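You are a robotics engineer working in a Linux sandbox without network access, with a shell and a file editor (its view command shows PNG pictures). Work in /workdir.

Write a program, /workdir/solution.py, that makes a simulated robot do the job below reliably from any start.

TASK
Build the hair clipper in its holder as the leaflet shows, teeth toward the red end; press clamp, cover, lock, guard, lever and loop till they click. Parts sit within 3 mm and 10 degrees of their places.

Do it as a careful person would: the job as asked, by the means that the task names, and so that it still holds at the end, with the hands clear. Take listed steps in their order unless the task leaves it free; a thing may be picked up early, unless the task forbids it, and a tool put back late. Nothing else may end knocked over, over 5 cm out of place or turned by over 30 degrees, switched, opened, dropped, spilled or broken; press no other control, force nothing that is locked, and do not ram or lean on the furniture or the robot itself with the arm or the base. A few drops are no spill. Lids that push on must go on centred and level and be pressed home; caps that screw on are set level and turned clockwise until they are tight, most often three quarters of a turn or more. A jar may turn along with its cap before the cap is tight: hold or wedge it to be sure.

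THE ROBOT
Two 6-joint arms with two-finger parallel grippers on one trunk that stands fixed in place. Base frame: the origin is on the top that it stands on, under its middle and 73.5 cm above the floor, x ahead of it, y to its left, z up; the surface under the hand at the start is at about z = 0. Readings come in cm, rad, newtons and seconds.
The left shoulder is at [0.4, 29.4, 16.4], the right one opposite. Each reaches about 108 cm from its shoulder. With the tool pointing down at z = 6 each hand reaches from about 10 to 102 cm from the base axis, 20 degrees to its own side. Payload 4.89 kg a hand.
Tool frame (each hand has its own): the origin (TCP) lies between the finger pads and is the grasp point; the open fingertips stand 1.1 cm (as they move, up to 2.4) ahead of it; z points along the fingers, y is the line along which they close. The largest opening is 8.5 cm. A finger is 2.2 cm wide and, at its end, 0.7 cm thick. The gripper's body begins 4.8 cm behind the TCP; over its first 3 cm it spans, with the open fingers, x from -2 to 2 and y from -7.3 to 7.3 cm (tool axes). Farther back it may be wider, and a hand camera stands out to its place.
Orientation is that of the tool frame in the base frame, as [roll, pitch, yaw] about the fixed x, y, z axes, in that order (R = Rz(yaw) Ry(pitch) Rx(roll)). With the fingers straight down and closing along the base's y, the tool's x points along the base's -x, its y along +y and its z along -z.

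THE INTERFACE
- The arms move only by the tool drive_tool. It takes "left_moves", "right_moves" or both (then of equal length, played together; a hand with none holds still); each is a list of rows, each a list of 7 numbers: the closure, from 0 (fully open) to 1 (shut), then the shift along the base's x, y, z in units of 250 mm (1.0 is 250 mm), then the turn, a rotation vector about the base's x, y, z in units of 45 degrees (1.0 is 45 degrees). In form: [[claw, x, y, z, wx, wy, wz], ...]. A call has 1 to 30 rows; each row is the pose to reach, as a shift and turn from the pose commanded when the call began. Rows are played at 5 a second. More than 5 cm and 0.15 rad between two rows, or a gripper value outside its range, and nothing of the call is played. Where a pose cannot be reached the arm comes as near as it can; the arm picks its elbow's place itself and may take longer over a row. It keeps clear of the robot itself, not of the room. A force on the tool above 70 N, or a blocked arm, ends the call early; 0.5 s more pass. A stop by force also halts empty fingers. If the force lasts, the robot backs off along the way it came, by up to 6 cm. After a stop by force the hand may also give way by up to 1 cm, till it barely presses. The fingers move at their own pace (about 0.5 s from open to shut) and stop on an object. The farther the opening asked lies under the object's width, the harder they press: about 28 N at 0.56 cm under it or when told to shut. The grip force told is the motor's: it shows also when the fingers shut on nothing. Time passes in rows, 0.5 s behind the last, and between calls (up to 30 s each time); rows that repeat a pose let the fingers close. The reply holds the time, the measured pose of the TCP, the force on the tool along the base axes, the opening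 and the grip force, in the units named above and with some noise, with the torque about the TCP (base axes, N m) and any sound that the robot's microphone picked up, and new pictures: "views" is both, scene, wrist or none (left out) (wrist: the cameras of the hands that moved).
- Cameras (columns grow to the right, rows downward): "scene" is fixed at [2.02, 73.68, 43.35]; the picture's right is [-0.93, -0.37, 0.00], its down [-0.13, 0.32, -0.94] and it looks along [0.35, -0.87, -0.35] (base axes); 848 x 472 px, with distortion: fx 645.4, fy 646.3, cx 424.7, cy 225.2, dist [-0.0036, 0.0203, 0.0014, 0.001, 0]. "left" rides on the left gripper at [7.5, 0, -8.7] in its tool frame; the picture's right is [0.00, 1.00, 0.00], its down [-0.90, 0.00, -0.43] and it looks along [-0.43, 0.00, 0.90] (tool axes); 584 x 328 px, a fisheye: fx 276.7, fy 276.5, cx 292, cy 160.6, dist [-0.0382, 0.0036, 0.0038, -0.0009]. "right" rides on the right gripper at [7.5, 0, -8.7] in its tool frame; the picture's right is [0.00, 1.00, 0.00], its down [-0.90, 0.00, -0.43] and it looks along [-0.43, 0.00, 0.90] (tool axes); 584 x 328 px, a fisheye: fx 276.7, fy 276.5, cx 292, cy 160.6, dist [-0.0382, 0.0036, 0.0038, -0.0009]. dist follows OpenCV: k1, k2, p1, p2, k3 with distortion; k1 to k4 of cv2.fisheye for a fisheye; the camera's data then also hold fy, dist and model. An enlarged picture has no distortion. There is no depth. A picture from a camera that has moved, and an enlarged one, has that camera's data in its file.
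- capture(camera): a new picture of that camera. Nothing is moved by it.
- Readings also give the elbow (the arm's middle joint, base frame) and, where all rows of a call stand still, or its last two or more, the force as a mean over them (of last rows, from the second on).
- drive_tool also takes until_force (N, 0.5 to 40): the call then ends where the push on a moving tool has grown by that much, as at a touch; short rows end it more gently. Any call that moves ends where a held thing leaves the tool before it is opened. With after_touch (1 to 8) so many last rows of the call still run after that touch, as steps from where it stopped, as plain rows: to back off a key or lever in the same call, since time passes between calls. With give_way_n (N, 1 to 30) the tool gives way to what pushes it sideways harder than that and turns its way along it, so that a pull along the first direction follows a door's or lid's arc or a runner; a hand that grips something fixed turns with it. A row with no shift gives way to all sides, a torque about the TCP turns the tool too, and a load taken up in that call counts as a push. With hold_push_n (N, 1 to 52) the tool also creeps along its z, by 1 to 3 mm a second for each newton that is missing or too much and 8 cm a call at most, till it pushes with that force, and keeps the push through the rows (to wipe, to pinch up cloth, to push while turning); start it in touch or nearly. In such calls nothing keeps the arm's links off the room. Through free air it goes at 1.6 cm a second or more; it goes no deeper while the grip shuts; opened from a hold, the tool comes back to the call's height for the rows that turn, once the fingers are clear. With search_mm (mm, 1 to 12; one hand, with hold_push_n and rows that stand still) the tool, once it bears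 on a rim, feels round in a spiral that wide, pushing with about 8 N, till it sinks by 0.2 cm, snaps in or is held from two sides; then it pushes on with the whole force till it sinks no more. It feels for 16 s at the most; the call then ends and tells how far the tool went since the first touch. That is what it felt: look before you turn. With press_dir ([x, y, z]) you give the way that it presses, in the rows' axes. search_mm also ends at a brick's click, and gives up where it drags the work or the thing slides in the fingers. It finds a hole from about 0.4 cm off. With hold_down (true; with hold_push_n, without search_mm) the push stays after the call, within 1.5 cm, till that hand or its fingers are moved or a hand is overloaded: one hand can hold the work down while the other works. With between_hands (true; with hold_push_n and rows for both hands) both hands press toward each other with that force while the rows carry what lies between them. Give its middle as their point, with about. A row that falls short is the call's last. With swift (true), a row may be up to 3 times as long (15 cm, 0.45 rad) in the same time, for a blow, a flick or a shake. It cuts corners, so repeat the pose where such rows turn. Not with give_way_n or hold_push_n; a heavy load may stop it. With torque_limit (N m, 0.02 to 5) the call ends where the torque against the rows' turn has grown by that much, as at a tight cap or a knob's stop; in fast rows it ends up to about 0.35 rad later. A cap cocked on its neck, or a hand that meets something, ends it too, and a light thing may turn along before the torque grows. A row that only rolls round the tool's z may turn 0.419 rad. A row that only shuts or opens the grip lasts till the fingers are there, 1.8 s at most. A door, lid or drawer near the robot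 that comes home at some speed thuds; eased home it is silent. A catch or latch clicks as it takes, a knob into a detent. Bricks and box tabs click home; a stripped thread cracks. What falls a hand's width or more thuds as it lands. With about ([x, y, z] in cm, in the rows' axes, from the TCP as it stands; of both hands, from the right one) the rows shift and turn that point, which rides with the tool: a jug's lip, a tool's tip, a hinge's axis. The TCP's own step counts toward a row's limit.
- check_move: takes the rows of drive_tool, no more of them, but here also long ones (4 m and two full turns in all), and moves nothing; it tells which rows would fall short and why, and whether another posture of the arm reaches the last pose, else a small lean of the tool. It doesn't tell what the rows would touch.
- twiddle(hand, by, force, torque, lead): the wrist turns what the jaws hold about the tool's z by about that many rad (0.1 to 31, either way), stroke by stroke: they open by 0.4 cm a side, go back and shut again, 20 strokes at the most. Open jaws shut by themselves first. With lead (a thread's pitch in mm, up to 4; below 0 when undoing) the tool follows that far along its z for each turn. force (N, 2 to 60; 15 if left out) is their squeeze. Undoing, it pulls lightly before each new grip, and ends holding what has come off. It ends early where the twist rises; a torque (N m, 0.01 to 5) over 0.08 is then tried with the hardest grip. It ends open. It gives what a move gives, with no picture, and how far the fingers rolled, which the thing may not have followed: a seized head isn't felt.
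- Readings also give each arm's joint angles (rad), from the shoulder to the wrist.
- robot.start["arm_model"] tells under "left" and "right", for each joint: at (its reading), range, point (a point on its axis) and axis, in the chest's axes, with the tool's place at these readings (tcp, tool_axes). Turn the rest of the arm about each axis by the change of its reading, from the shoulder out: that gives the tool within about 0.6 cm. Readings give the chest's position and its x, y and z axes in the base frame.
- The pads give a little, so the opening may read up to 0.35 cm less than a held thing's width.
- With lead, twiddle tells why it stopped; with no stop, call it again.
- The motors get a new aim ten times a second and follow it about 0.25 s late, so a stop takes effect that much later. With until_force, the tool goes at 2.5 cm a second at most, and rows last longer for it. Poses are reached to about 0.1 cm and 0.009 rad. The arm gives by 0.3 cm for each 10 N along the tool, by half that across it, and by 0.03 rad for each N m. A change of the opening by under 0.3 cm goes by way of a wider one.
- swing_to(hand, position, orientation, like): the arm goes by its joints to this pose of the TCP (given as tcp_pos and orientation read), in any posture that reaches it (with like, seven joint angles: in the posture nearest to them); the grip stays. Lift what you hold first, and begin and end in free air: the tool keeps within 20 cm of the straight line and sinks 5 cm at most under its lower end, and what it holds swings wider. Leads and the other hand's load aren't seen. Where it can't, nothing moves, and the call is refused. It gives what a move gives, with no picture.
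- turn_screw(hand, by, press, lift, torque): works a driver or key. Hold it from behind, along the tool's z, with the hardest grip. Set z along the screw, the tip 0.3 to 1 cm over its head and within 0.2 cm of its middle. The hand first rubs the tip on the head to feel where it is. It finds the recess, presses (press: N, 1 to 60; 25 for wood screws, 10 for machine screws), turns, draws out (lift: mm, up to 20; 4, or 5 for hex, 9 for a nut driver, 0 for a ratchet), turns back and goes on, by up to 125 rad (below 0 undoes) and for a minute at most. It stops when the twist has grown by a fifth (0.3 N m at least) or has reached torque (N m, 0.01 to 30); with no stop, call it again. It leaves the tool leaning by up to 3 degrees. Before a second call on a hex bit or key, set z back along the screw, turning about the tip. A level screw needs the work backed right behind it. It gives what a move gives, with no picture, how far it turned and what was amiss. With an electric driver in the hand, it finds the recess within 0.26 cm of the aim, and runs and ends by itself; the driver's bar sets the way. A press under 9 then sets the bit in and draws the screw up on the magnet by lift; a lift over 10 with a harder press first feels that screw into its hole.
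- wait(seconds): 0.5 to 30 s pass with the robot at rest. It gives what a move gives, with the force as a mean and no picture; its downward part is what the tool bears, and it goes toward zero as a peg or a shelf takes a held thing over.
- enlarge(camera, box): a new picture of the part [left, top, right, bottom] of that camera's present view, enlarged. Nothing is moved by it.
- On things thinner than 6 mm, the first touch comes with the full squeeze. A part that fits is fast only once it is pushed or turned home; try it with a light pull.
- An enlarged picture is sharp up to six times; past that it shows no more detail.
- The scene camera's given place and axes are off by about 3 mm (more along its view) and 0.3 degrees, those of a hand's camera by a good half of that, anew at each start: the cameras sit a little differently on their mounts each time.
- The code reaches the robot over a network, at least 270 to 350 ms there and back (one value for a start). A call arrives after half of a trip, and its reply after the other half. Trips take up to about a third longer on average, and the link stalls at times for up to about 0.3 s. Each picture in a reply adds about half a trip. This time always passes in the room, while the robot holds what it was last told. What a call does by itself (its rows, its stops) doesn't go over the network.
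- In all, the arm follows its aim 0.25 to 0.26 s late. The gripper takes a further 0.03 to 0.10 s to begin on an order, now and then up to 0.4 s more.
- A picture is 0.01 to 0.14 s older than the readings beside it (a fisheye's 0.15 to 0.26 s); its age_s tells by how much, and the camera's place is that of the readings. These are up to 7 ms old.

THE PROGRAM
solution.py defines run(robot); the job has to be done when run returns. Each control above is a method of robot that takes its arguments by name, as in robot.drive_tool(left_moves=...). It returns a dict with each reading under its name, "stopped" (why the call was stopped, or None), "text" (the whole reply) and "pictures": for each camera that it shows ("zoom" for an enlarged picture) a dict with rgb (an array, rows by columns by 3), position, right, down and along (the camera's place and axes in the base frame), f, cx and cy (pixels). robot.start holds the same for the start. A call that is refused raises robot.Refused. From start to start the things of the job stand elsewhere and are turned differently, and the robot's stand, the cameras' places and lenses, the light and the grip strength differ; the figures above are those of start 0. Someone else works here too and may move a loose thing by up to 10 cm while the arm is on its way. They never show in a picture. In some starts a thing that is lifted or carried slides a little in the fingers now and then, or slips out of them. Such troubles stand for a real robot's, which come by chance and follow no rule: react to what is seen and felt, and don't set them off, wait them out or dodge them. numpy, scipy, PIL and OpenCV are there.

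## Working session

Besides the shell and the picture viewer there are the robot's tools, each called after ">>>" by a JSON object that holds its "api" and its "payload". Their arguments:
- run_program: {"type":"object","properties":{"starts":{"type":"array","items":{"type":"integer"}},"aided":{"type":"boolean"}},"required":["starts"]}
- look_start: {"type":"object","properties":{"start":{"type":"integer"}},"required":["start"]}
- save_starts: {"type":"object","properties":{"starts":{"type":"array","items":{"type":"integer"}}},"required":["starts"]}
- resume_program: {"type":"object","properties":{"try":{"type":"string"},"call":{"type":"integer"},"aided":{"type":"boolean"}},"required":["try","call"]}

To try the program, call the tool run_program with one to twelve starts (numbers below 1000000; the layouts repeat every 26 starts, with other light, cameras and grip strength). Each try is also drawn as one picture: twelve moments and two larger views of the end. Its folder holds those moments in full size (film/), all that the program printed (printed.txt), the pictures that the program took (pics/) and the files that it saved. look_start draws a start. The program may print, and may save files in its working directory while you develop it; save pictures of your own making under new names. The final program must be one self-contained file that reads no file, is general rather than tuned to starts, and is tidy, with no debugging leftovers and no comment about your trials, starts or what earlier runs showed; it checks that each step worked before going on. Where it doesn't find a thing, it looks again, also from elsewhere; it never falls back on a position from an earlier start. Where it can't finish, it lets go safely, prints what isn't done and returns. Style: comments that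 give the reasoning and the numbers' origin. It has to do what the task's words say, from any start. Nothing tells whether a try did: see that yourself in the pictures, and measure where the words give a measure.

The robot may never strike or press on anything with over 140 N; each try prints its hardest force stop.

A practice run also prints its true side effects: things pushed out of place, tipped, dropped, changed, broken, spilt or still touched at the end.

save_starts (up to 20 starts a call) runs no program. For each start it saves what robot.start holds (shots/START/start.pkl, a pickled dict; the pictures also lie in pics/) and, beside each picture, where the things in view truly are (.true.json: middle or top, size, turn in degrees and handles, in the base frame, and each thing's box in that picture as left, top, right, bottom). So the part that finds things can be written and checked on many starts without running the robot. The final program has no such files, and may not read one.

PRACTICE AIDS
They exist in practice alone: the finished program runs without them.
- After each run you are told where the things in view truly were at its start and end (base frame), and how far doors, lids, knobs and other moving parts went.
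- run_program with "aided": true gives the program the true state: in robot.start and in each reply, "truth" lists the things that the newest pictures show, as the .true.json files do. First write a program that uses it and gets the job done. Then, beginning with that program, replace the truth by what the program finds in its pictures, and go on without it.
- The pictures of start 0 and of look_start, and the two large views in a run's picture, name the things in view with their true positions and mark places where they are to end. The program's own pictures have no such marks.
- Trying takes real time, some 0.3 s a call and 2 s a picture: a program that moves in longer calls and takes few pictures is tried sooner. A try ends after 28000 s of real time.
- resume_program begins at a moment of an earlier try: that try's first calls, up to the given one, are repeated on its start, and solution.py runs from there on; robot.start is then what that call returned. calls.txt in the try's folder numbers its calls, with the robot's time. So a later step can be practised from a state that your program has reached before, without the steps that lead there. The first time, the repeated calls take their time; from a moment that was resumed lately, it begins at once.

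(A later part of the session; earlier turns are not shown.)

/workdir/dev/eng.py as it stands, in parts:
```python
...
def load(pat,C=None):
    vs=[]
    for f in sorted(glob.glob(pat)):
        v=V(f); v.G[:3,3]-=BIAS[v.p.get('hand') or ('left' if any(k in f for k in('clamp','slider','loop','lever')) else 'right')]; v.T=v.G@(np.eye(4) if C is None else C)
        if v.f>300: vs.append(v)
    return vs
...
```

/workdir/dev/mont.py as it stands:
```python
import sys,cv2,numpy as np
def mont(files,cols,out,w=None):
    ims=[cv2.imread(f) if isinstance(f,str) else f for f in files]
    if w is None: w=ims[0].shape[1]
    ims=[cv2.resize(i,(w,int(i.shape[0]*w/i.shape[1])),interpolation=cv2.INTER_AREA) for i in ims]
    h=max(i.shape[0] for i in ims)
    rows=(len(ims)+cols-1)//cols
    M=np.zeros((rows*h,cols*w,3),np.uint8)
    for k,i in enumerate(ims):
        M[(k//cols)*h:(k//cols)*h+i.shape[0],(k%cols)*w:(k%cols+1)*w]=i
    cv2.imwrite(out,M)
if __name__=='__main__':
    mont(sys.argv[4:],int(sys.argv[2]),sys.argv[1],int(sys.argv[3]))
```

```bash
cd /workdir && cat dev/eng.py && cat dev/fit_holder.py
```

```text
import numpy as np, cv2, pickle, glob, sys, time
from scipy.spatial.transform import Rotation
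from scipy.optimize import least_squares
np.set_printoptions(precision=3,suppress=True,linewidth=200)
exec(open('/workdir/src/10_geom.py').read())
sys.path.insert(0,'/workdir/dev')
from mont import mont
class V:
    def __init__(s,f,C=None):
        p=pickle.load(open(f,'rb')) if isinstance(f,str) else f
        s.name=f if isinstance(f,str) else ''; s.p=p; s.rgb=p['rgb']; s.f=p['f']; s.c=np.array([p['cx'],p['cy']])
        G=np.eye(4); U,_,W=np.linalg.svd(np.c_[p['right'],p['down'],p['along']]); G[:3,:3]=U@W; G[:3,3]=p['position']; s.G=G; s.T=G@(np.eye(4) if C is None else C)
        s.img=cv2.GaussianBlur(s.rgb.astype(np.float32),(0,0),0.8)
    def proj(s,P,T=None):
        Q=apply(inv(s.T if T is None else T),P); return s.c+s.f*Q[...,:2]/Q[...,2:]
    def back(s,uv,z):
        r=np.c_[(np.atleast_2d(uv)-s.c)/s.f,np.ones(len(np.atleast_2d(uv)))]@s.T[:3,:3].T; o=s.T[:3,3]
        return o+r*((z-o[2])/r[:,2])[:,None]
def ortho(v,T,xr,yr,z,ppc=100,grid=0.5):
    xs=np.arange(xr[0],xr[1],1/ppc); ys=np.arange(yr[1],yr[0],-1/ppc); X,Y=np.meshgrid(xs,ys)
    uv=v.proj(apply(T,np.stack([X,Y,np.full_like(X,z)],-1))).astype(np.float32)
    im=cv2.remap(v.rgb[...,::-1].copy(),uv[...,0],uv[...,1],cv2.INTER_CUBIC)
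    o=im.copy()
    if grid:
        for x in np.arange(np.ceil(xr[0]/grid)*grid,xr[1],grid):
            u=int(round((x-xr[0])*ppc)); cv2.line(o,(u,0),(u,9999),(0,255,0) if abs(x-round(x))<1e-6 else (200,200,0),1)
            if abs(x-round(x))<1e-6: cv2.putText(im,'%d'%round(x),(u+2,12),0,.45,(0,255,255));cv2.putText(o,'%d'%round(x),(u+2,12),0,.45,(0,255,255))
        for y in np.arange(np.ceil(yr[0]/grid)*grid,yr[1],grid):
            u=int(round((yr[1]-y)*ppc)); cv2.line(o,(0,u),(9999,u),(0,255,0) if abs(y-round(y))<1e-6 else (200,200,0),1)
            if abs(y-round(y))<1e-6: cv2.putText(im,'%d'%round(y),(2,u-2),0,.45,(0,255,255));cv2.putText(o,'%d'%round(y),(2,u-2),0,.45,(0,255,255))
    return cv2.addWeighted(im,.7,o,.3,0)
def tri(obs):
    A=np.zeros((3,3));b=np.zeros(3)
    for v,uv in obs:
        r=unit(v.T[:3,:3]@np.r_[(np.array(uv)-v.c)/v.f,1]); M=np.eye(3)-np.outer(r,r); A+=M; b+=M@v.T[:3,3]
    return np.linalg.solve(A,b)
def visible(m,T,v,Tc=None,others=()):
    Tc=v.T if Tc is None else Tc
    eye=apply(inv(T),Tc[:3,3]); P,ok,outl=m.facing(eye); i=np.flatnonzero(ok); i=i[~m.hides(P[i],eye)]
    W=apply(T,P[i])
    for m2,T2 in others:
        k=~m2.hides(apply(inv(T2),W),apply(inv(T2),Tc[:3,3])); i=i[k]; W=W[k]
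    uv=v.proj(W,Tc); t=v.proj(apply(T,P[i]+0.01*m.tangents[i]),Tc)-uv; n=unit(np.c_[-t[:,1],t[:,0]])
    k=(uv>3).all(1)&(uv<np.array(v.rgb.shape[1::-1])-4).all(1)
    return i[k],uv[k],n[k]
def search(v,uv,n,rng,sig):
    s=np.arange(-rng-1,rng+1.01,0.5); t=np.c_[n[:,1],-n[:,0]]; pr=0
    for d in(-1.5,0,1.5):
        Q=(uv[:,None]+n[:,None]*s[None,:,None]+t[:,None]*d).astype(np.float32)
        pr=pr+cv2.remap(v.img,Q[...,0],Q[...,1],cv2.INTER_LINEAR,borderMode=cv2.BORDER_REPLICATE)/3
    g=np.linalg.norm(pr[:,2:]-pr[:,:-2],axis=2); s=s[1:-1]
    pk=(g[:,1:-1]>=g[:,:-2])&(g[:,1:-1]>g[:,2:]); sc=pk*g[:,1:-1]*np.exp(-.5*(s[1:-1]/sig)**2)
    j=sc.argmax(1)+1; r=np.arange(len(j)); a,b,c=g[r,j-1],g[r,j],g[r,j+1]
    off=s[j]+0.25*(a-c)/np.minimum(a-2*b+c,-1e-6)
    return off,np.where(sc.max(1)>0,b,0)
def overlay(m,T,v,scale=1,Tc=None,others=(),im=None):
    if im is None: im=cv2.resize(v.rgb[...,::-1],None,fx=scale,fy=scale,interpolation=cv2.INTER_CUBIC)
    i,uv,n=visible(m,T,v,Tc,others)
    for p in uv: cv2.circle(im,tuple(np.round(((p+.5)*scale-.5)*16).astype(int).tolist()),14,(255,0,255),-1,cv2.LINE_AA,4)
    return im
def bundle(items,par,free,camfree=True,ranges=(12,8,5,3,3),verbose=True):
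    """items: list of (builder(par)->Shape, posefun(par)->T, views, camkey). par: dict; camera corrections par[camkey+str(i)]"""
    par=dict(par)
    Cof=lambda p,k: twist(np.array([p.get(k+str(i),0) for i in range(6)]))
    for rng in ranges:
        obs=[]
        for b,pf,vs,ck in items:
            m=b(par).finish(); o=[]
            for v in vs:
                i,uv,n=visible(m,pf(par),v,v.G@Cof(par,ck))
                if len(i)==0: continue
                off,g=search(v,uv,n,rng,rng*.7); k=g>2.0
                o.append((v,i[k],(uv+n*off[:,None])[k],n[k],(g/(g+6))[k]))
            obs.append((m.samples,o))
        def res(x):
            p=dict(par); p.update(zip(free,x)); R=[]
            for (b,pf,vs,ck),(smp,o) in zip(items,obs):
                m=b(p).finish(smp); T=pf(p)
                for v,i,q,n,w in o:
                    Tc=v.G@Cof(p,ck); P,_,_=m.facing(apply(inv(T),Tc[:3,3]))
                    R.append(((v.proj(apply(T,P[i]),Tc)-q)*n).sum(1)*w)
            return np.r_[np.concatenate(R),(x-x0)*2]
        x0=np.array([par.get(k,0.) for k in free],float)
        s=least_squares(res,x0,loss='cauchy',f_scale=max(.7,rng/5),diff_step=None,x_scale='jac',max_nfev=12)
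        par.update(zip(free,s.x))
        if verbose: print('rng',rng,'med',np.median(np.abs(s.fun)).round(3),len(s.fun))
    return par
import json
BIAS={'right':np.array([.017,-.163,0]),'left':np.array([.08,.022,0])}
def load(pat,C=None):
    vs=[]
    for f in sorted(glob.glob(pat)):
        v=V(f); v.G[:3,3]-=BIAS[v.p.get('hand') or ('left' if any(k in f for k in('clamp','slider','loop','lever')) else 'right')]; v.T=v.G@(np.eye(4) if C is None else C)
        if v.f>300: vs.append(v)
    return vs
TR={t['name']:t for t in json.load(open('/workdir/shots/0/pics/000_scene.true.json'))['things']}
def tpose(n): t=TR[n]; return pose(t['centre'][0],t['centre'][1],t['foot_top_z'][0],t['yaw'])
import sys;sys.path.insert(0,'dev')
from eng import *
vs=[V(f) for f in sorted(glob.glob('runs/007_start0/holder*.pkl'))]
def holder(p):
    m=Shape(0.3)
    m.box(-p['L'],p['L'],-p['W'],p['W'],0,p['h0'],p['r0'])
    m.box(p['b0'],p['b1'],-p['bw'],p['bw'],p['h0']-0.1,p['h1'],p['r0'],edges='top side')
    m.box(p['r_0'],p['r_1'],-p['rw'],p['rw'],p['h1']-.1,p['rh'],p['r1'],edges='top side')
    m.box(p['e0'],p['e1'],-p['ew'],p['ew'],p['h1']-.1,p['eh'],p['r1'],edges='top side')
    for s in(1,-1):
        m.box(p['s0'],p['s1'],s*p['sy0'],s*p['sy1'],p['h1']-.1,p['sh'],p['r1'],edges='top side')
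        m.box(p['t0'],p['t1'],s*p['ty0'],s*p['ty1'],p['h1']-.1,p['sh'],p['r1'],edges='top side')
        for x in(1,-1): m.rod(x*p['sx'],s*p['sy'],p['sr'],p['h0']-.05,p['sz'],0.02,edges='top')
    return m
v=vs[[i for i,v in enumerate(vs) if v.name.endswith('holder_0_0.pkl')][0]]
T=pose(34.96,-9.46,0,-90)
def q(uv,z): return apply(inv(T),v.back(uv,z))[:,:2]
print(q([[126,242],[477,361]],2.6),q([[122,269],[140,334],[465,278],[480,325],[163,240],[190,253],[336,240],[364,253]],3.3))
par=dict(x=34.96,y=-9.46,yaw=-90,L=11.55,W=4.52,h0=0.8,r0=.08,b0=-9.1,b1=8.5,bw=3,h1=2.6,r_0=7.6,r_1=8.4,rw=1.6,rh=3.4,r1=.08,e0=-9.05,e1=-8.35,ew=1.15,eh=3.2,s0=5.1,s1=6.4,sy0=2.35,sy1=2.95,t0=-3.4,t1=-2.05,ty0=2.35,ty1=2.95,sh=3.3,sx=10.5,sy=3.35,sr=.4,sz=.95)
pf=lambda p:pose(p['x'],p['y'],0,p['yaw'])
free=[k for k in par if k not in('r0','r1')]+['R%d'%i for i in range(6)]
par=bundle([(holder,pf,vs,'R')],par,free,ranges=(14,10,6,4,3))
par=bundle([(holder,pf,vs,'R')],par,free+['r0','r1'],ranges=(3,3))
print({k:round(float(x),3) for k,x in par.items()}); pickle.dump(par,open('dev/holder.par','wb'))
C=twist(np.array([par['R%d'%i] for i in range(6)]))
m=holder(par).finish()
mont([overlay(m,pf(par),v,1,v.G@C) for v in vs if any(k in v.name for k in('r0_0_38','r2_90_38','r_90_42'))],3,'v/a.png')
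```

```bash
cd /workdir && cat dev/fit_parts.py dev/fit_shell.py dev/mont.py; ls runs/005_start0 runs/006_start0 runs/007_start0 | tr '\n' ' '; python -c "
import json
d=json.load(open('shots/0/pics/000_scene.true.json'));print({k:v for k,v in d.items() if k!='things'})
for t in d['things']:print(t)"
```

```text
import sys;sys.path.insert(0,'dev')
from eng import *
def block(p):
    m=Shape(.12); m.box(p['x0'],p['x1'],-p['w'],p['w'],0,p['h'],.02)
    for s in(1,-1): m.hole(0,s*p['hy'],p['hr'],p['h'])
    return m
def plate(p):
    m=Shape(.12); m.box(p['x0'],p['x1'],-p['w'],p['w'],0,p['h'],.01)
    for s in(1,-1): m.hole(0,s*p['hy'],p['hr'],p['h'])
    return m
def board(p):
    m=Shape(.12); m.box(p['x0'],p['x1'],-p['w'],p['w'],0,p['h'],.01)
    m.hole(0,0,p['cr'],p['h'])
    for s in(1,-1): m.hole(p['hx'],s*p['hy'],p['hr'],p['h'])
    m.box(p['a0'],p['a1'],p['b0'],p['b1'],p['h'],p['ah'],.02)
    m.rod(p['kx'],p['ky'],p['kr'],p['h'],p['kh'],.03,edges='top side')
    for x,y in((p['px'],0),(p['px'],p['py']),(p['px'],-p['py']),(p['qx'],p['qy']),(p['qx'],-p['qy'])): m.box(x-.15,x+.15,y-.08,y+.08,p['h'],p['ph'],edges='top')
    return m
def battery(p):
    m=Shape(.12); m.box(-p['l'],p['l'],-p['w'],p['w'],0,p['h'],p['r']); 
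    m.edges=[np.r_[e[:-1],OUTLINE] for e in m.edges]
    m.box(p['c0'],p['c1'],-p['cw'],p['cw'],p['cz'],p['ch'],.05)
    return m
def motor(p):
    m=Shape(.12); h=p['h']
    def o(g): return [(p['a']+g,-g),(p['b']+g,p['e']),(p['w']+g,h/2),(p['b']+g,h-p['e']),(p['a']+g,h+g),(-p['a']-g,h+g),(-p['b']-g,h-p['e']),(-p['w']-g,h/2),(-p['b']-g,p['e']),(-p['a']-g,-g)]
    m.prism(o(0),p['c'],p['l'],.02,frame=ALONG_X,smooth=True)
    m.prism(o(0),-p['l'],p['c'],.02,frame=ALONG_X,smooth=True,edges='side foot')
    m.rod(p['sy'],p['sz'],p['sr'],p['s0'],p['s1'],.02,frame=ALONG_X)
    return m
def lock(p):
    m=Shape(.12); m.box(-p['l'],p['l'],-p['w'],p['w'],0,p['h'],p['r']); return m
def slider(p):
    m=Shape(.08); m.box(-p['l'],p['l'],-p['w'],p['w'],0,p['h'],p['r']); m.rod(0,0,p['kr'],p['h']-.1,p['kh'],p['kk'],edges='top side'); return m
def clamp(p):
    m=Shape(.1); m.box(-p['l'],p['l'],-p['w'],p['w'],p['t'],p['h'],p['r'])
    for s in(1,-1): m.box(-p['l'],p['l'],s*p['wi'],s*p['w'],0,p['t']+.05,p['r'],edges='side foot')
    return m
def loop(p):
    m=Shape(.1); m.rod(0,0,p['a'],0,p['h'],p['r']); m.hole(0,0,p['hr'],p['h']); m.rod(p['c'],0,p['b'],0,p['h2'],p['r']); m.hole(p['c'],0,p['br'],p['h2']); return m
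def lever(p):
    m=Shape(.1); m.rod(0,0,p['a'],0,p['h'],p['r']); m.hole(0,0,p['hr'],p['h'])
    m.box(p['k0']+.1,-.4,-p['w'],p['w'],0,p['h2'],p['r']); m.box(p['k0'],p['k1'],p['y0'],p['y1'],0,p['kh'],p['r2']); return m
def guard(p):
    m=Shape(.2)
    m.box(p['x0'],p['x1'],-p['w'],p['w'],p['z0'],p['z1'],.03)
    for k in range(-5,6):
        y=k*p['d']; m.prism([(p['z1']-.05,p['a0']),(p['nz0'],p['nx0']),(p['nz'],p['nx']),(p['h'],p['c']),(p['h'],p['b']),(p['az'],p['a0'])],y-p['t'],y+p['t'],.0,frame=ALONG_Y,edges='top foot')
    for s in(1,-1): m.box(p['x0'],p['k1'],s*p['ky'],s*p['w'],0,p['z0']+.03,.03,edges='side foot')
    return m
P={'drive block':(block,(-.33,0),dict(x0=-.9,x1=1.6,w=1.7,h=.9,hy=1.08,hr=.25)),
'gold comb plate':(plate,(-1.02,0),dict(x0=-.8,x1=2.3,w=2,h=.25,hy=1.1,hr=.25)),
'steel comb plate':(plate,(-1.1,0),dict(x0=-1,x1=2.7,w=2.3,h=.3,hy=1.1,hr=.25)),
'circuit board':(board,(-.1,0),dict(x0=-1.3,x1=1.3,w=1.6,h=.16,cr=.37,hx=-.8,hy=1.15,hr=.21,a0=.55,a1=1.25,b0=-1.1,b1=.3,ah=1.05,kx=.85,ky=.95,kr=.3,kh=1.0,px=-.95,py=.4,qx=-.05,qy=1,ph=.2)),
'battery pack':(battery,(0,0),dict(l=2.35,w=1.3,h=1.9,r=.35,c0=1.85,c1=2.4,cw=.75,cz=.5,ch=1.93)),
'clipper motor':(motor,(-.2,0),dict(a=.8,b=1.1,e=.4,w=1.2,h=1.8,l=1.45,c=-.9,sy=0,sz=.9,sr=.4,s0=1.5,s1=1.8)),
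'plate lock':(lock,(0,0),dict(l=.7,w=1.7,h=1,r=.08)),
'grey guard comb':(guard,(0,0),dict(x0=-1.75,x1=.2,w=2.62,z0=.5,z1=.8,d=.51,t=.08,a0=-1.6,az=.9,b=-.5,c=.9,h=1.7,nx=1.75,nz=.3,nx0=.9,nz0=.1,k1=0,ky=2.35)),
'switch slider':(slider,(0,0),dict(l=.6,w=.6,h=1.05,r=.06,kr=.28,kh=1.8,kk=.12)),
'motor clamp':(clamp,(0,0),dict(l=.6,w=1.58,h=1.6,t=1.3,wi=1.28,r=.06)),
'hanging loop':(loop,(.9,0),dict(a=.6,h=.8,hr=.23,c=-1.42,b=.97,h2=.9,br=.63,r=.05)),
'taper lever':(lever,(1.4,.08),dict(a=.6,h=.8,hr=.23,w=.3,h2=.7,k0=-3.38,k1=-2.65,y0=-.78,y1=.2,kh=1.1,r=.06,r2=.12))}
if __name__=='__main__':
    CR=pickle.load(open('dev/holder.par','rb')); cam={'R%d'%i:CR['R%d'%i] for i in range(6)}
    if len(sys.argv)>1 and sys.argv[1]=='cam2': cam=pickle.load(open('dev/cam.par','rb'))
    I=[];OUT={}
    for n,(b,o,p0) in P.items():
        vs=load('runs/006_start0/%s_*.pkl'%n.replace(' ','-')); T0=tpose(n)@pose(*o); ck='R' if T0[1,3]<0 else 'L'
        par=dict(p0,X=T0[0,3],Y=T0[1,3],Z=T0[2,3],A=yaw_of(T0),**cam); pf=lambda p:pose(p['X'],p['Y'],p['Z'],p['A'])
        cf=[ck+'0',ck+'1'] if ck=='L' and 'L0' not in cam else []
        par=bundle([(b,pf,vs,ck)],par,['X','Y','A']+cf,ranges=(20,12),verbose=False)
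        par=bundle([(b,pf,vs,ck)],par,['X','Y','A']+cf+list(p0)+(['Z'] if T0[2,3]>1 else []),ranges=(12,8,5,4),verbose=False)
        m=b(par).finish(); T=pf(par); OUT[n]=par
        print(n,' '.join('%s=%.3f'%(k,par[k]) for k in list(p0)+cf+['Z']),'| centre-truth',(apply(T,m.middle)-TR[n]['centre']).round(2),'yaw %.2f'%(par['A']-TR[n]['yaw']))
        C=twist(np.array([par.get(ck+str(i),0) for i in range(6)])); I.append(overlay(m,T,vs[0],1,vs[0].G@C))
    pickle.dump(OUT,open('dev/parts.par','wb')); mont(I,4,'v/a.png',480)
import sys;sys.path.insert(0,'dev')
from eng import *
OUT=[(-7.0,0),(-6.95,.9),(-6.7,1.35),(-6.2,1.72),(-5.5,1.95),(-4.5,2.1),(-3,2.22),(-1.5,2.27),(0,2.27),(1,2.24),(2,2.17),(3.5,2.1),(4.5,2.15),(5.2,2.2),(5.7,2.1),(5.9,1.85),(5.9,0)]
INN=[(-6.7,0),(-6.65,.8),(-6.45,1.15),(-6.05,1.45),(-5.45,1.66),(-4.5,1.8),(-3,1.92),(-1.5,1.97),(0,1.97),(1,1.94),(2,1.87),(3.5,1.8),(4.5,1.85),(5.2,1.88),(5.5,1.75),(5.62,1.3),(5.68,0)]
HEAD=[(5.9,1.6),(6.05,1.95),(6.4,2.17),(7.0,2.22),(7.7,2.17),(8.2,2.0),(8.5,1.65),(8.65,1.0)]
def nrm(L):
    L=np.array(L,float); t=np.gradient(L,axis=0); return unit(np.c_[-t[:,1],t[:,0]])
def moved(L,p,k): 
    n=nrm(L); Q=np.array(L)+n*np.array([p.get(k+str(i),0) for i in range(len(L))])[:,None]
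    if L[0][1]==0: Q[0,1]=0;Q[-1,1]=0
    return Q
RIBS=dict(a=(-6.35,-6.1,-.7,.7,.95),b=(-3.7,-2.15,1.3,1.55,.95),c=(-1.2,-.95,-.8,.8,1.15),d=(-.3,0,-.48,.48,.65),e=(.38,1.08,.63,.83,.65),f=(1.35,1.63,-.48,.48,.65),g=(2.05,2.3,-.78,.78,.82),h=(2.9,4.5,1.22,1.6,.95),i=(5.25,5.47,.68,1.25,.85),j=(-5.0,-4.6,1.55,1.72,1.9),k=(5.15,5.55,1.65,1.82,1.9))
def shell(p):
    m=Shape(.15); O=moved(OUT,p,'o'); N=moved(INN,p,'n'); z=p['rim']; fl=p['floor']
    for s in(1,-1):
        m.mark(np.c_[O*[1,s],np.full(len(O),z)],closed=False); m.mark(np.c_[N*[1,s],np.full(len(O),z)],closed=False)
        for i in range(len(O)-1):
            q=np.array([O[i],N[i],N[i+1],O[i+1]])*[1,s]; m.prism(q[::s],0,z,edges='')
    H=moved(HEAD,p,'H'); H=np.vstack([H*[1,-1],H[::-1]]); m.prism(H,0,p['hz'],.05,smooth=True,edges='top')
    for k,v in RIBS.items():
        x0,x1,y0,y1,zz=[p[k+'_'+str(i)] for i in range(5)]
        if v[2]<0: m.box(x0,x1,-y1,y1,fl,zz,.04,edges='top')
        else:
            for s in(1,-1): m.box(x0,x1,s*y0,s*y1,fl,zz,.04,edges='top')
    for s in(1,-1):
        m.rod(p['px'],s*p['py'],p['pr'],fl,p['pz'],.02,edges='top side'); m.rod(p['px'],s*p['py'],p['pr2'],p['pz'],p['pz2'],.08,edges='top side')
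        m.rod(p['qx'],s*p['qy'],p['qr'],p['hz'],p['qz'],p['rr'],edges='top side')
    m.box(p['t0'],-6.9,-p['tw'],p['tw'],p['tz']-.4,p['tz'],.05,edges='top'); m.rod(p['tx'],0,p['qr'],p['tz'],p['tpz'],p['rr'],edges='top side')
    m.box(p['l0'],p['l1'],p['ly'],-2.0,p['lz']-.4,p['lz'],.05,edges='top'); m.rod(p['lx'],p['lpy'],p['qr'],p['lz'],p['lpz'],p['rr'],edges='top side')
    return m
if __name__=='__main__':
    T=tpose('open clipper shell')@pose(0,.7)
    p0=dict(rim=1.5,hz=1.5,px=-.12,py=1.15,pr=.3,pz=1.4,pr2=.15,pz2=2.0,qx=7.05,qy=1.1,qr=.2,qz=3.4,rr=.1,t0=-8.66,tw=.7,tz=1.05,tx=-8,tpz=1.85,l0=3.78,l1=5.15,ly=-3.65,lz=1.05,lx=4.45,lpy=-3,lpz=1.85)
    for k,v in RIBS.items():
        for i in range(5): p0[k+'_'+str(i)]=v[i]
    par=dict(p0,floor=.25,X=T[0,3],Y=T[1,3],A=yaw_of(T),L0=.036); pf=lambda p:pose(p['X'],p['Y'],0,p['A'])
    vs=load('runs/007_start0/shell*.pkl')
    import fit_parts as fp
    PP=pickle.load(open('dev/parts.par','rb'))
    cf=['L%d'%i for i in range(6)]
    par=bundle([(shell,pf,vs,'L')],par,['X','Y','A']+cf,ranges=(12,8,6))
    fr=[k for k in p0 if not(k[1:]=='_2' and RIBS[k[0]][2]<0) and k not in('qx','rim')]
    par=bundle([(shell,pf,vs,'L')],par,['X','Y','A']+cf+fr+['o%d'%i for i in range(17)]+['n%d'%i for i in range(17)]+['H%d'%i for i in range(8)],ranges=(8,5,4))
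    pickle.dump(par,open('dev/shell.par','wb'))
    print({k:round(float(par[k]),3) for k in list(p0)+cf+['X','Y','A'] if '_' not in k})
    for k in RIBS: print(k,[round(float(par[k+'_'+str(i)]),2) for i in range(5)])
    print(moved(OUT,par,'o').round(2).tolist(),moved(INN,par,'n').round(2).tolist(),moved(HEAD,par,'H').round(2).tolist(),sep='\n')
    C=twist(np.array([par[k] for k in cf])); m=shell(par).finish()
    mont([overlay(m,pf(par),v,1,v.G@C) for v in vs if '106_38' in v.name],4,'v/a.png',480)
import sys,cv2,numpy as np
def mont(files,cols,out,w=None):
    ims=[cv2.imread(f) if isinstance(f,str) else f for f in files]
    if w is None: w=ims[0].shape[1]
    ims=[cv2.resize(i,(w,int(i.shape[0]*w/i.shape[1])),interpolation=cv2.INTER_AREA) for i in ims]
    h=max(i.shape[0] for i in ims)
    rows=(len(ims)+cols-1)//cols
    M=np.zeros((rows*h,cols*w,3),np.uint8)
    for k,i in enumerate(ims):
        M[(k//cols)*h:(k//cols)*h+i.shape[0],(k%cols)*w:(k%cols+1)*w]=i
    cv2.imwrite(out,M)
if __name__=='__main__':
    mont(sys.argv[4:],int(sys.argv[2]),sys.argv[1],int(sys.argv[3]))
runs/005_start0: calls.txt film film.png panel01.pkl panel01.png panel02.pkl panel02.png panel03.pkl panel03.png panel04.pkl panel04.png panel05.pkl panel05.png panel06.pkl panel06.png panel07.pkl panel07.png panel08.pkl panel08.png panel09.pkl panel09.png panel10.pkl panel10.png panel11.pkl panel11.png panel12.pkl panel12.png panel13.pkl panel13.png panel14.pkl panel14.png panel15.pkl panel15.png pics printed.txt solution.py  runs/006_start0: battery-pack_-135.pkl battery-pack_-135.png battery-pack_-45.pkl battery-pack_-45.png battery-pack_135.pkl battery-pack_135.png battery-pack_45.pkl battery-pack_45.png battery-pack_top.pkl battery-pack_top.png calls.txt circuit-board_-135.pkl circuit-board_-135.png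 circuit-board_-45.pkl circuit-board_-45.png circuit-board_135.pkl circuit-board_135.png circuit-board_45.pkl circuit-board_45.png circuit-board_top.pkl circuit-board_top.png clipper-cover_-135.pkl clipper-cover_-135.png clipper-cover_-45.pkl clipper-cover_-45.png clipper-cover_135.pkl clipper-cover_135.png clipper-cover_45.pkl clipper-cover_45.png clipper-cover_top.pkl clipper-cover_top.png clipper-motor_-135.pkl clipper-motor_-135.png clipper-motor_-45.pkl clipper-motor_-45.png clipper-motor_135.pkl clipper-motor_135.png clipper-motor_45.pkl clipper-motor_45.png clipper-motor_top.pkl clipper-motor_top.png drive-block_-135.pkl drive-block_-135.png drive-block_-45.pkl drive-block_-45.png drive-block_135.pkl drive-block_135.png drive-block_45.pkl drive-block_45.png drive-block_top.pkl drive-block_top.png film film.png gold-comb-plate_-135.pkl gold-comb-plate_-135.png gold-comb-plate_-45.pkl gold-comb-plate_-45.png gold-comb-plate_135.pkl gold-comb-plate_135.png gold-comb-plate_45.pkl gold-comb-plate_45.png gold-comb-plate_top.pkl gold-comb-plate_top.png grey-guard-comb_-135.pkl grey-guard-comb_-135.png grey-guard-comb_-45.pkl grey-guard-comb_-45.png grey-guard-comb_135.pkl grey-guard-comb_135.png grey-guard-comb_45.pkl grey-guard-comb_45.png grey-guard-comb_top.pkl grey-guard-comb_top.png hanging-loop_-135.pkl hanging-loop_-135.png hanging-loop_-45.pkl hanging-loop_-45.png hanging-loop_135.pkl hanging-loop_135.png hanging-loop_45.pkl hanging-loop_45.png hanging-loop_top.pkl hanging-loop_top.png holder.pkl holder.png motor-clamp_-135.pkl motor-clamp_-135.png motor-clamp_-45.pkl motor-clamp_-45.png motor-clamp_135.pkl motor-clamp_135.png motor-clamp_45.pkl motor-clamp_45.png motor-clamp_top.pkl motor-clamp_top.png pics plate-lock_-135.pkl plate-lock_-135.png plate-lock_-45.pkl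 plate-lock_-45.png plate-lock_135.pkl plate-lock_135.png plate-lock_45.pkl plate-lock_45.png plate-lock_top.pkl plate-lock_top.png printed.txt solution.py steel-comb-plate_-135.pkl steel-comb-plate_-135.png steel-comb-plate_-45.pkl steel-comb-plate_-45.png steel-comb-plate_135.pkl steel-comb-plate_135.png steel-comb-plate_45.pkl steel-comb-plate_45.png steel-comb-plate_top.pkl steel-comb-plate_top.png switch-slider_-135.pkl switch-slider_-135.png switch-slider_-45.pkl switch-slider_-45.png switch-slider_135.pkl switch-slider_135.png switch-slider_45.pkl switch-slider_45.png switch-slider_top.pkl switch-slider_top.png taper-lever_-135.pkl taper-lever_-135.png taper-lever_-45.pkl taper-lever_-45.png taper-lever_135.pkl taper-lever_135.png taper-lever_45.pkl taper-lever_45.png taper-lever_top.pkl taper-lever_top.png  runs/007_start0: calls.txt cover_-33_0.pkl cover_-33_0.png cover_-33_25.pkl cover_-33_25.png cover_147_0.pkl cover_147_0.png cover_147_25.pkl cover_147_25.png cover_57_25.pkl cover_57_25.png film film.png holder0_-90_38.pkl holder0_-90_38.png holder0_0_0.pkl holder0_0_0.png holder0_0_38.pkl holder0_0_38.png holder0_90_38.pkl holder0_90_38.png holder1_-90_38.pkl holder1_-90_38.png holder1_0_0.pkl holder1_0_0.png holder1_0_38.pkl holder1_0_38.png holder1_90_38.pkl holder1_90_38.png holder2_-90_38.pkl holder2_-90_38.png holder2_0_0.pkl holder2_0_0.png holder2_0_38.pkl holder2_0_38.png holder2_90_38.pkl holder2_90_38.png holder_-30_35.pkl holder_-30_35.png holder_-90_25.pkl holder_-90_25.png holder_-90_42.pkl holder_-90_42.png holder_0_0.pkl holder_0_0.png holder_0_25.pkl holder_0_25.png holder_0_42.pkl holder_0_42.png holder_180_10.pkl holder_180_10.png holder_180_25.pkl holder_180_25.png holder_45_35.pkl holder_45_35.png holder_90_25.pkl holder_90_25.png holder_90_42.pkl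 holder_90_42.png pics printed.txt shell0_-164_30.pkl shell0_-164_30.png shell0_-74_38.pkl shell0_-74_38.png shell0_106_38.pkl shell0_106_38.png shell0_16_0.pkl shell0_16_0.png shell0_16_38.pkl shell0_16_38.png shell1_-164_30.pkl shell1_-164_30.png shell1_-74_38.pkl shell1_-74_38.png shell1_106_38.pkl shell1_106_38.png shell1_16_0.pkl shell1_16_0.png shell1_16_38.pkl shell1_16_38.png shell2_-164_30.pkl shell2_-164_30.png shell2_-74_38.pkl shell2_-74_38.png shell2_106_38.pkl shell2_106_38.png shell2_16_0.pkl shell2_16_0.png shell2_16_38.pkl shell2_16_38.png shell3_-164_30.pkl shell3_-164_30.png shell3_-74_38.pkl shell3_-74_38.png shell3_106_38.pkl shell3_106_38.png shell3_16_0.pkl shell3_16_0.png shell3_16_38.pkl shell3_16_38.png shell_-164_25.pkl shell_-164_25.png shell_-74_0.pkl shell_-74_0.png shell_-74_25.pkl shell_-74_25.png shell_-74_42.pkl shell_-74_42.png shell_106_25.pkl shell_106_25.png shell_106_42.pkl shell_106_42.png shell_16_0.pkl shell_16_0.png shell_16_25.pkl shell_16_25.png shell_60_38.pkl shell_60_38.png solution.py {'time_s': 0.0}
{'name': 'open clipper shell', 'centre': [52.5, 25.4, 1.7], 'size': [17.3, 6.0, 3.4], 'yaw': -164.0, 'tilt': 0, 'foot_top_z': [0.0, 3.5], 'box': [105, 355, 256, 399]}
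{'name': 'switch slider', 'centre': [35.3, 14.6, 0.9], 'size': [1.2, 1.2, 1.8], 'yaw': -106.0, 'tilt': 0, 'foot_top_z': [0.0, 1.8], 'box': [346, 356, 360, 374]}
{'name': 'circuit board', 'centre': [21.4, -25.0, 2.0], 'size': [2.6, 3.2, 1.1], 'yaw': -73.0, 'tilt': 0, 'foot_top_z': [1.4, 2.5], 'box': [530, 247, 551, 259]}
{'name': 'battery pack', 'centre': [26.3, -14.7, 1.0], 'size': [4.8, 2.6, 1.9], 'yaw': 99.0, 'tilt': 0, 'foot_top_z': [0.0, 1.9], 'box': [484, 267, 504, 290]}
{'name': 'clipper motor', 'centre': [44.0, -10.0, 0.9], 'size': [3.2, 2.4, 1.8], 'yaw': -25.0, 'tilt': 0, 'foot_top_z': [0.0, 1.8], 'box': [367, 264, 390, 282]}
{'name': 'drive block', 'centre': [18.1, -10.9, 0.5], 'size': [2.5, 3.4, 0.9], 'yaw': -77.0, 'tilt': 0, 'foot_top_z': [0.0, 0.9], 'box': [529, 293, 554, 307]}
{'name': 'gold comb plate', 'centre': [23.1, -30.4, 1.5], 'size': [3.6, 4.0, 0.2], 'yaw': -73.0, 'tilt': 0, 'foot_top_z': [1.4, 1.7], 'box': [525, 238, 550, 247]}
{'name': 'steel comb plate', 'centre': [25.1, -36.9, 1.6], 'size': [4.2, 4.6, 0.3], 'yaw': -73.0, 'tilt': 0, 'foot_top_z': [1.4, 1.7], 'box': [521, 224, 549, 234]}
{'name': 'motor clamp', 'centre': [31.2, 7.5, 0.8], 'size': [1.2, 3.2, 1.6], 'yaw': -18.0, 'tilt': 0, 'foot_top_z': [0.0, 1.6], 'box': [396, 331, 419, 354]}
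{'name': 'clipper cover', 'centre': [41.1, -36.8, 1.0], 'size': [13.0, 4.6, 2.0], 'yaw': -123.0, 'tilt': 0, 'foot_top_z': [0.0, 2.0], 'box': [421, 208, 484, 234]}
{'name': 'plate lock', 'centre': [29.5, -47.7, 0.5], 'size': [1.4, 3.4, 1.0], 'yaw': -117.0, 'tilt': 0, 'foot_top_z': [0.0, 1.0], 'box': [516, 208, 534, 218]}
{'name': 'grey guard comb', 'centre': [45.3, -23.8, 0.9], 'size': [3.5, 5.3, 1.7], 'yaw': 85.0, 'tilt': 0, 'foot_top_z': [0.0, 1.7], 'box': [387, 234, 422, 250]}
{'name': 'taper lever', 'centre': [33.1, 22.4, 0.6], 'size': [4.0, 1.4, 1.1], 'yaw': -147.0, 'tilt': 0, 'foot_top_z': [0.0, 1.1], 'box': [318, 400, 356, 416]}
{'name': 'hanging loop', 'centre': [20.6, 19.3, 0.5], 'size': [3.0, 2.0, 0.9], 'yaw': 55.0, 'tilt': 0, 'foot_top_z': [0.0, 0.9], 'box': [443, 407, 468, 428]}
{'name': 'clipper leaflet', 'centre': [60.9, -9.5, 13.3], 'size': [42.0, 19.3, 26.5], 'yaw': -90.0, 'tilt': 0, 'foot_top_z': [0.0, 26.5], 'box': [139, 83, 390, 333]}
{'name': 'ribbed rest', 'centre': [23.4, -31.3, 0.7], 'size': [18.0, 4.4, 1.4], 'yaw': -73.0, 'tilt': 0, 'foot_top_z': [0.0, 1.4], 'box': [521, 224, 555, 270]}
```

View /workdir/v/a.png

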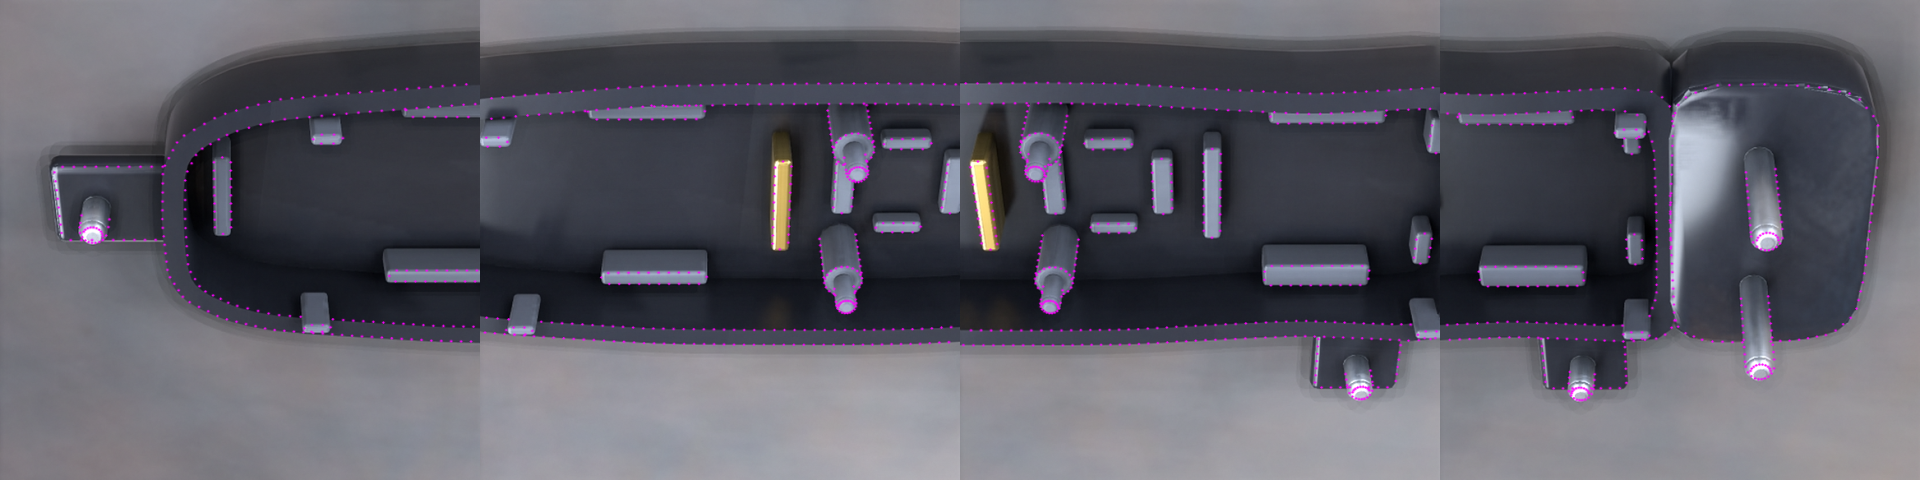

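View /workdir/start0/pics/000_scene.png

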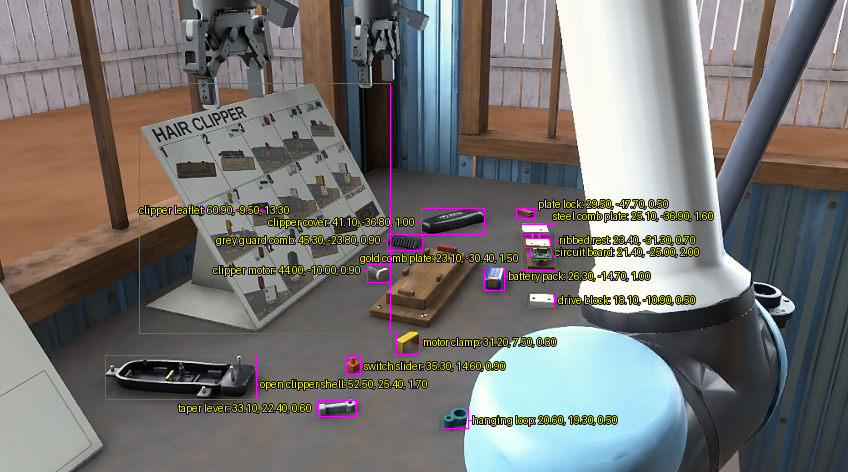

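```bash
cd /workdir && python -c "
import sys;sys.path.insert(0,'dev')
import cv2
from mont import mont
I=[cv2.rotate(cv2.imread('runs/005_start0/panel%02d.png'%i),cv2.ROTATE_180) for i in range(1,16)]
mont(I[3:9],3,'v/a.png',584); mont(I[9:15],3,'v/b.png',584)
"
```

```text
(no output)
```

View /workdir/v/a.png

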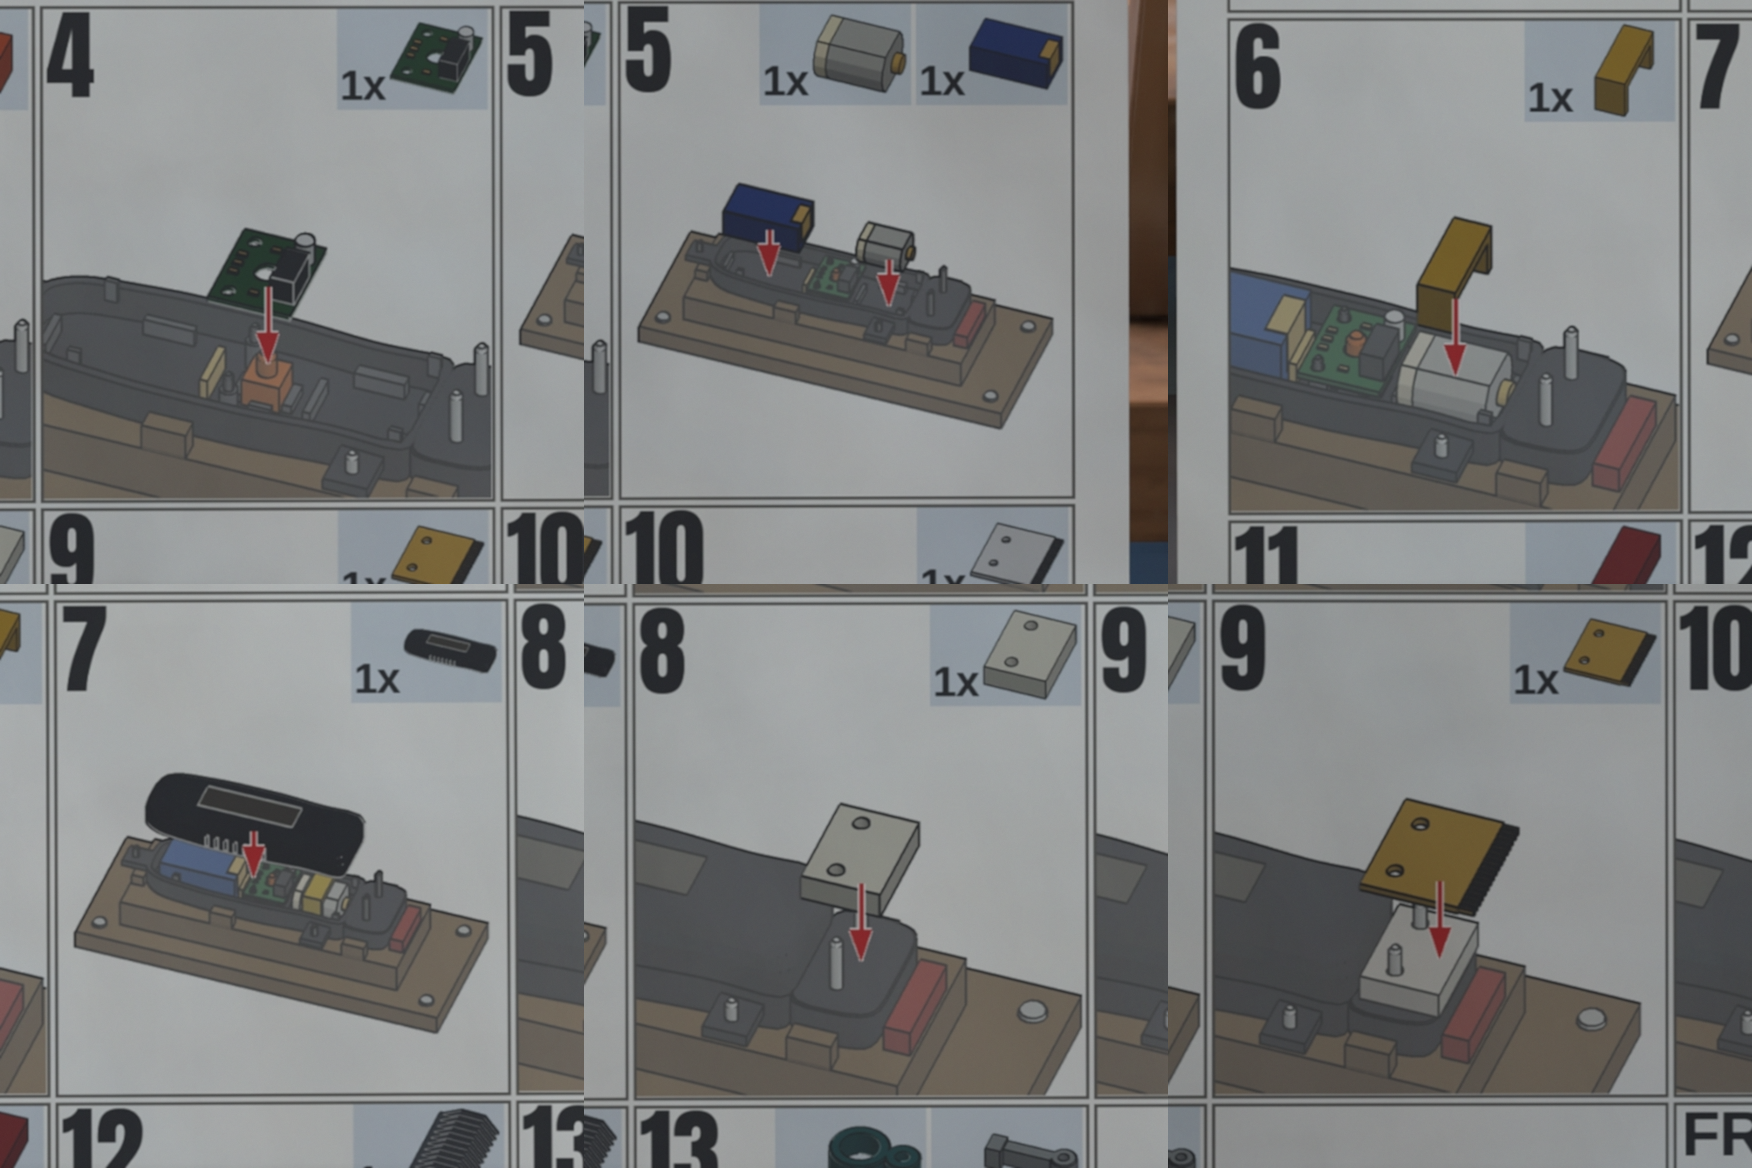

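View /workdir/v/b.png

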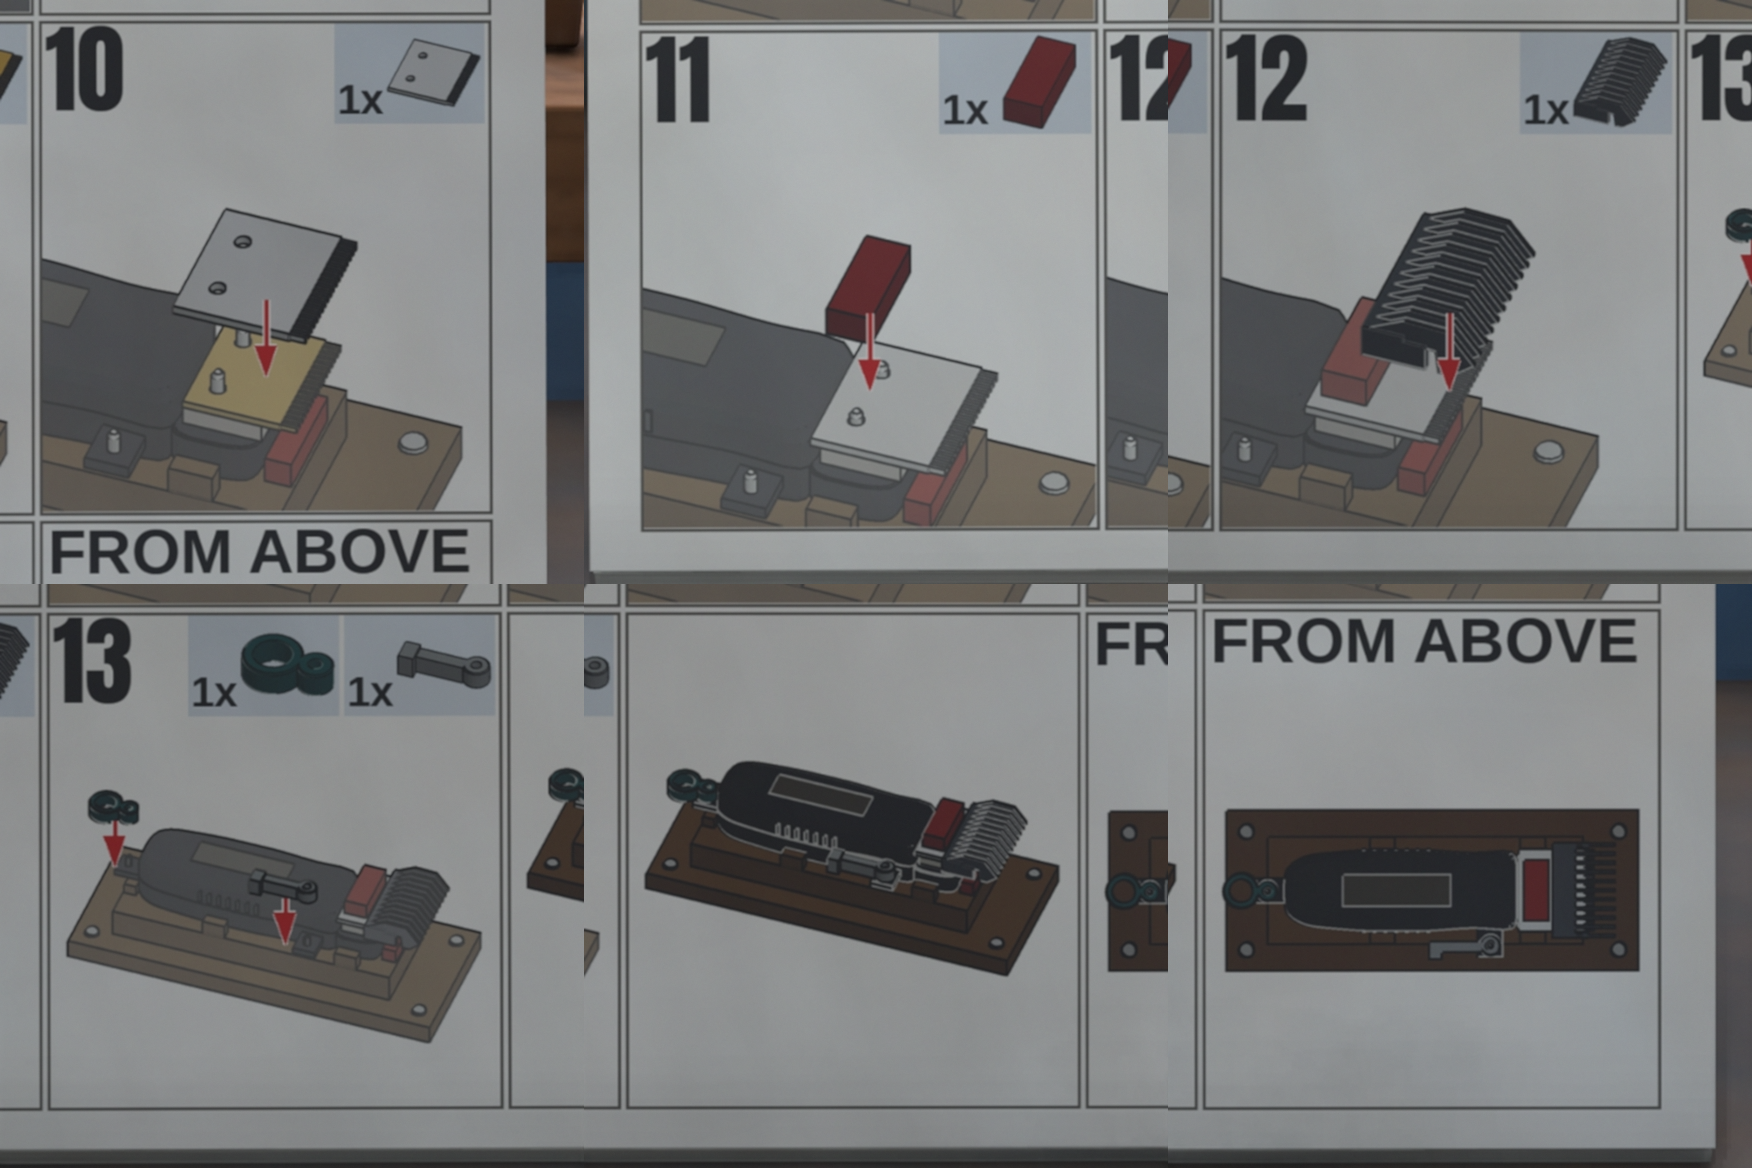

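```bash
cd /workdir && python dev/mont.py v/a.png 4 480 runs/007_start0/cover_-33_0.png runs/007_start0/cover_-33_25.png runs/007_start0/cover_147_25.png runs/007_start0/cover_57_25.png runs/006_start0/clipper-cover_45.png runs/006_start0/clipper-cover_-135.png runs/006_start0/clipper-cover_135.png runs/006_start0/clipper-cover_top.png runs/006_start0/circuit-board_45.png runs/006_start0/circuit-board_top.png runs/006_start0/gold-comb-plate_45.png runs/006_start0/steel-comb-plate_top.png
```

```text
(no output)
```

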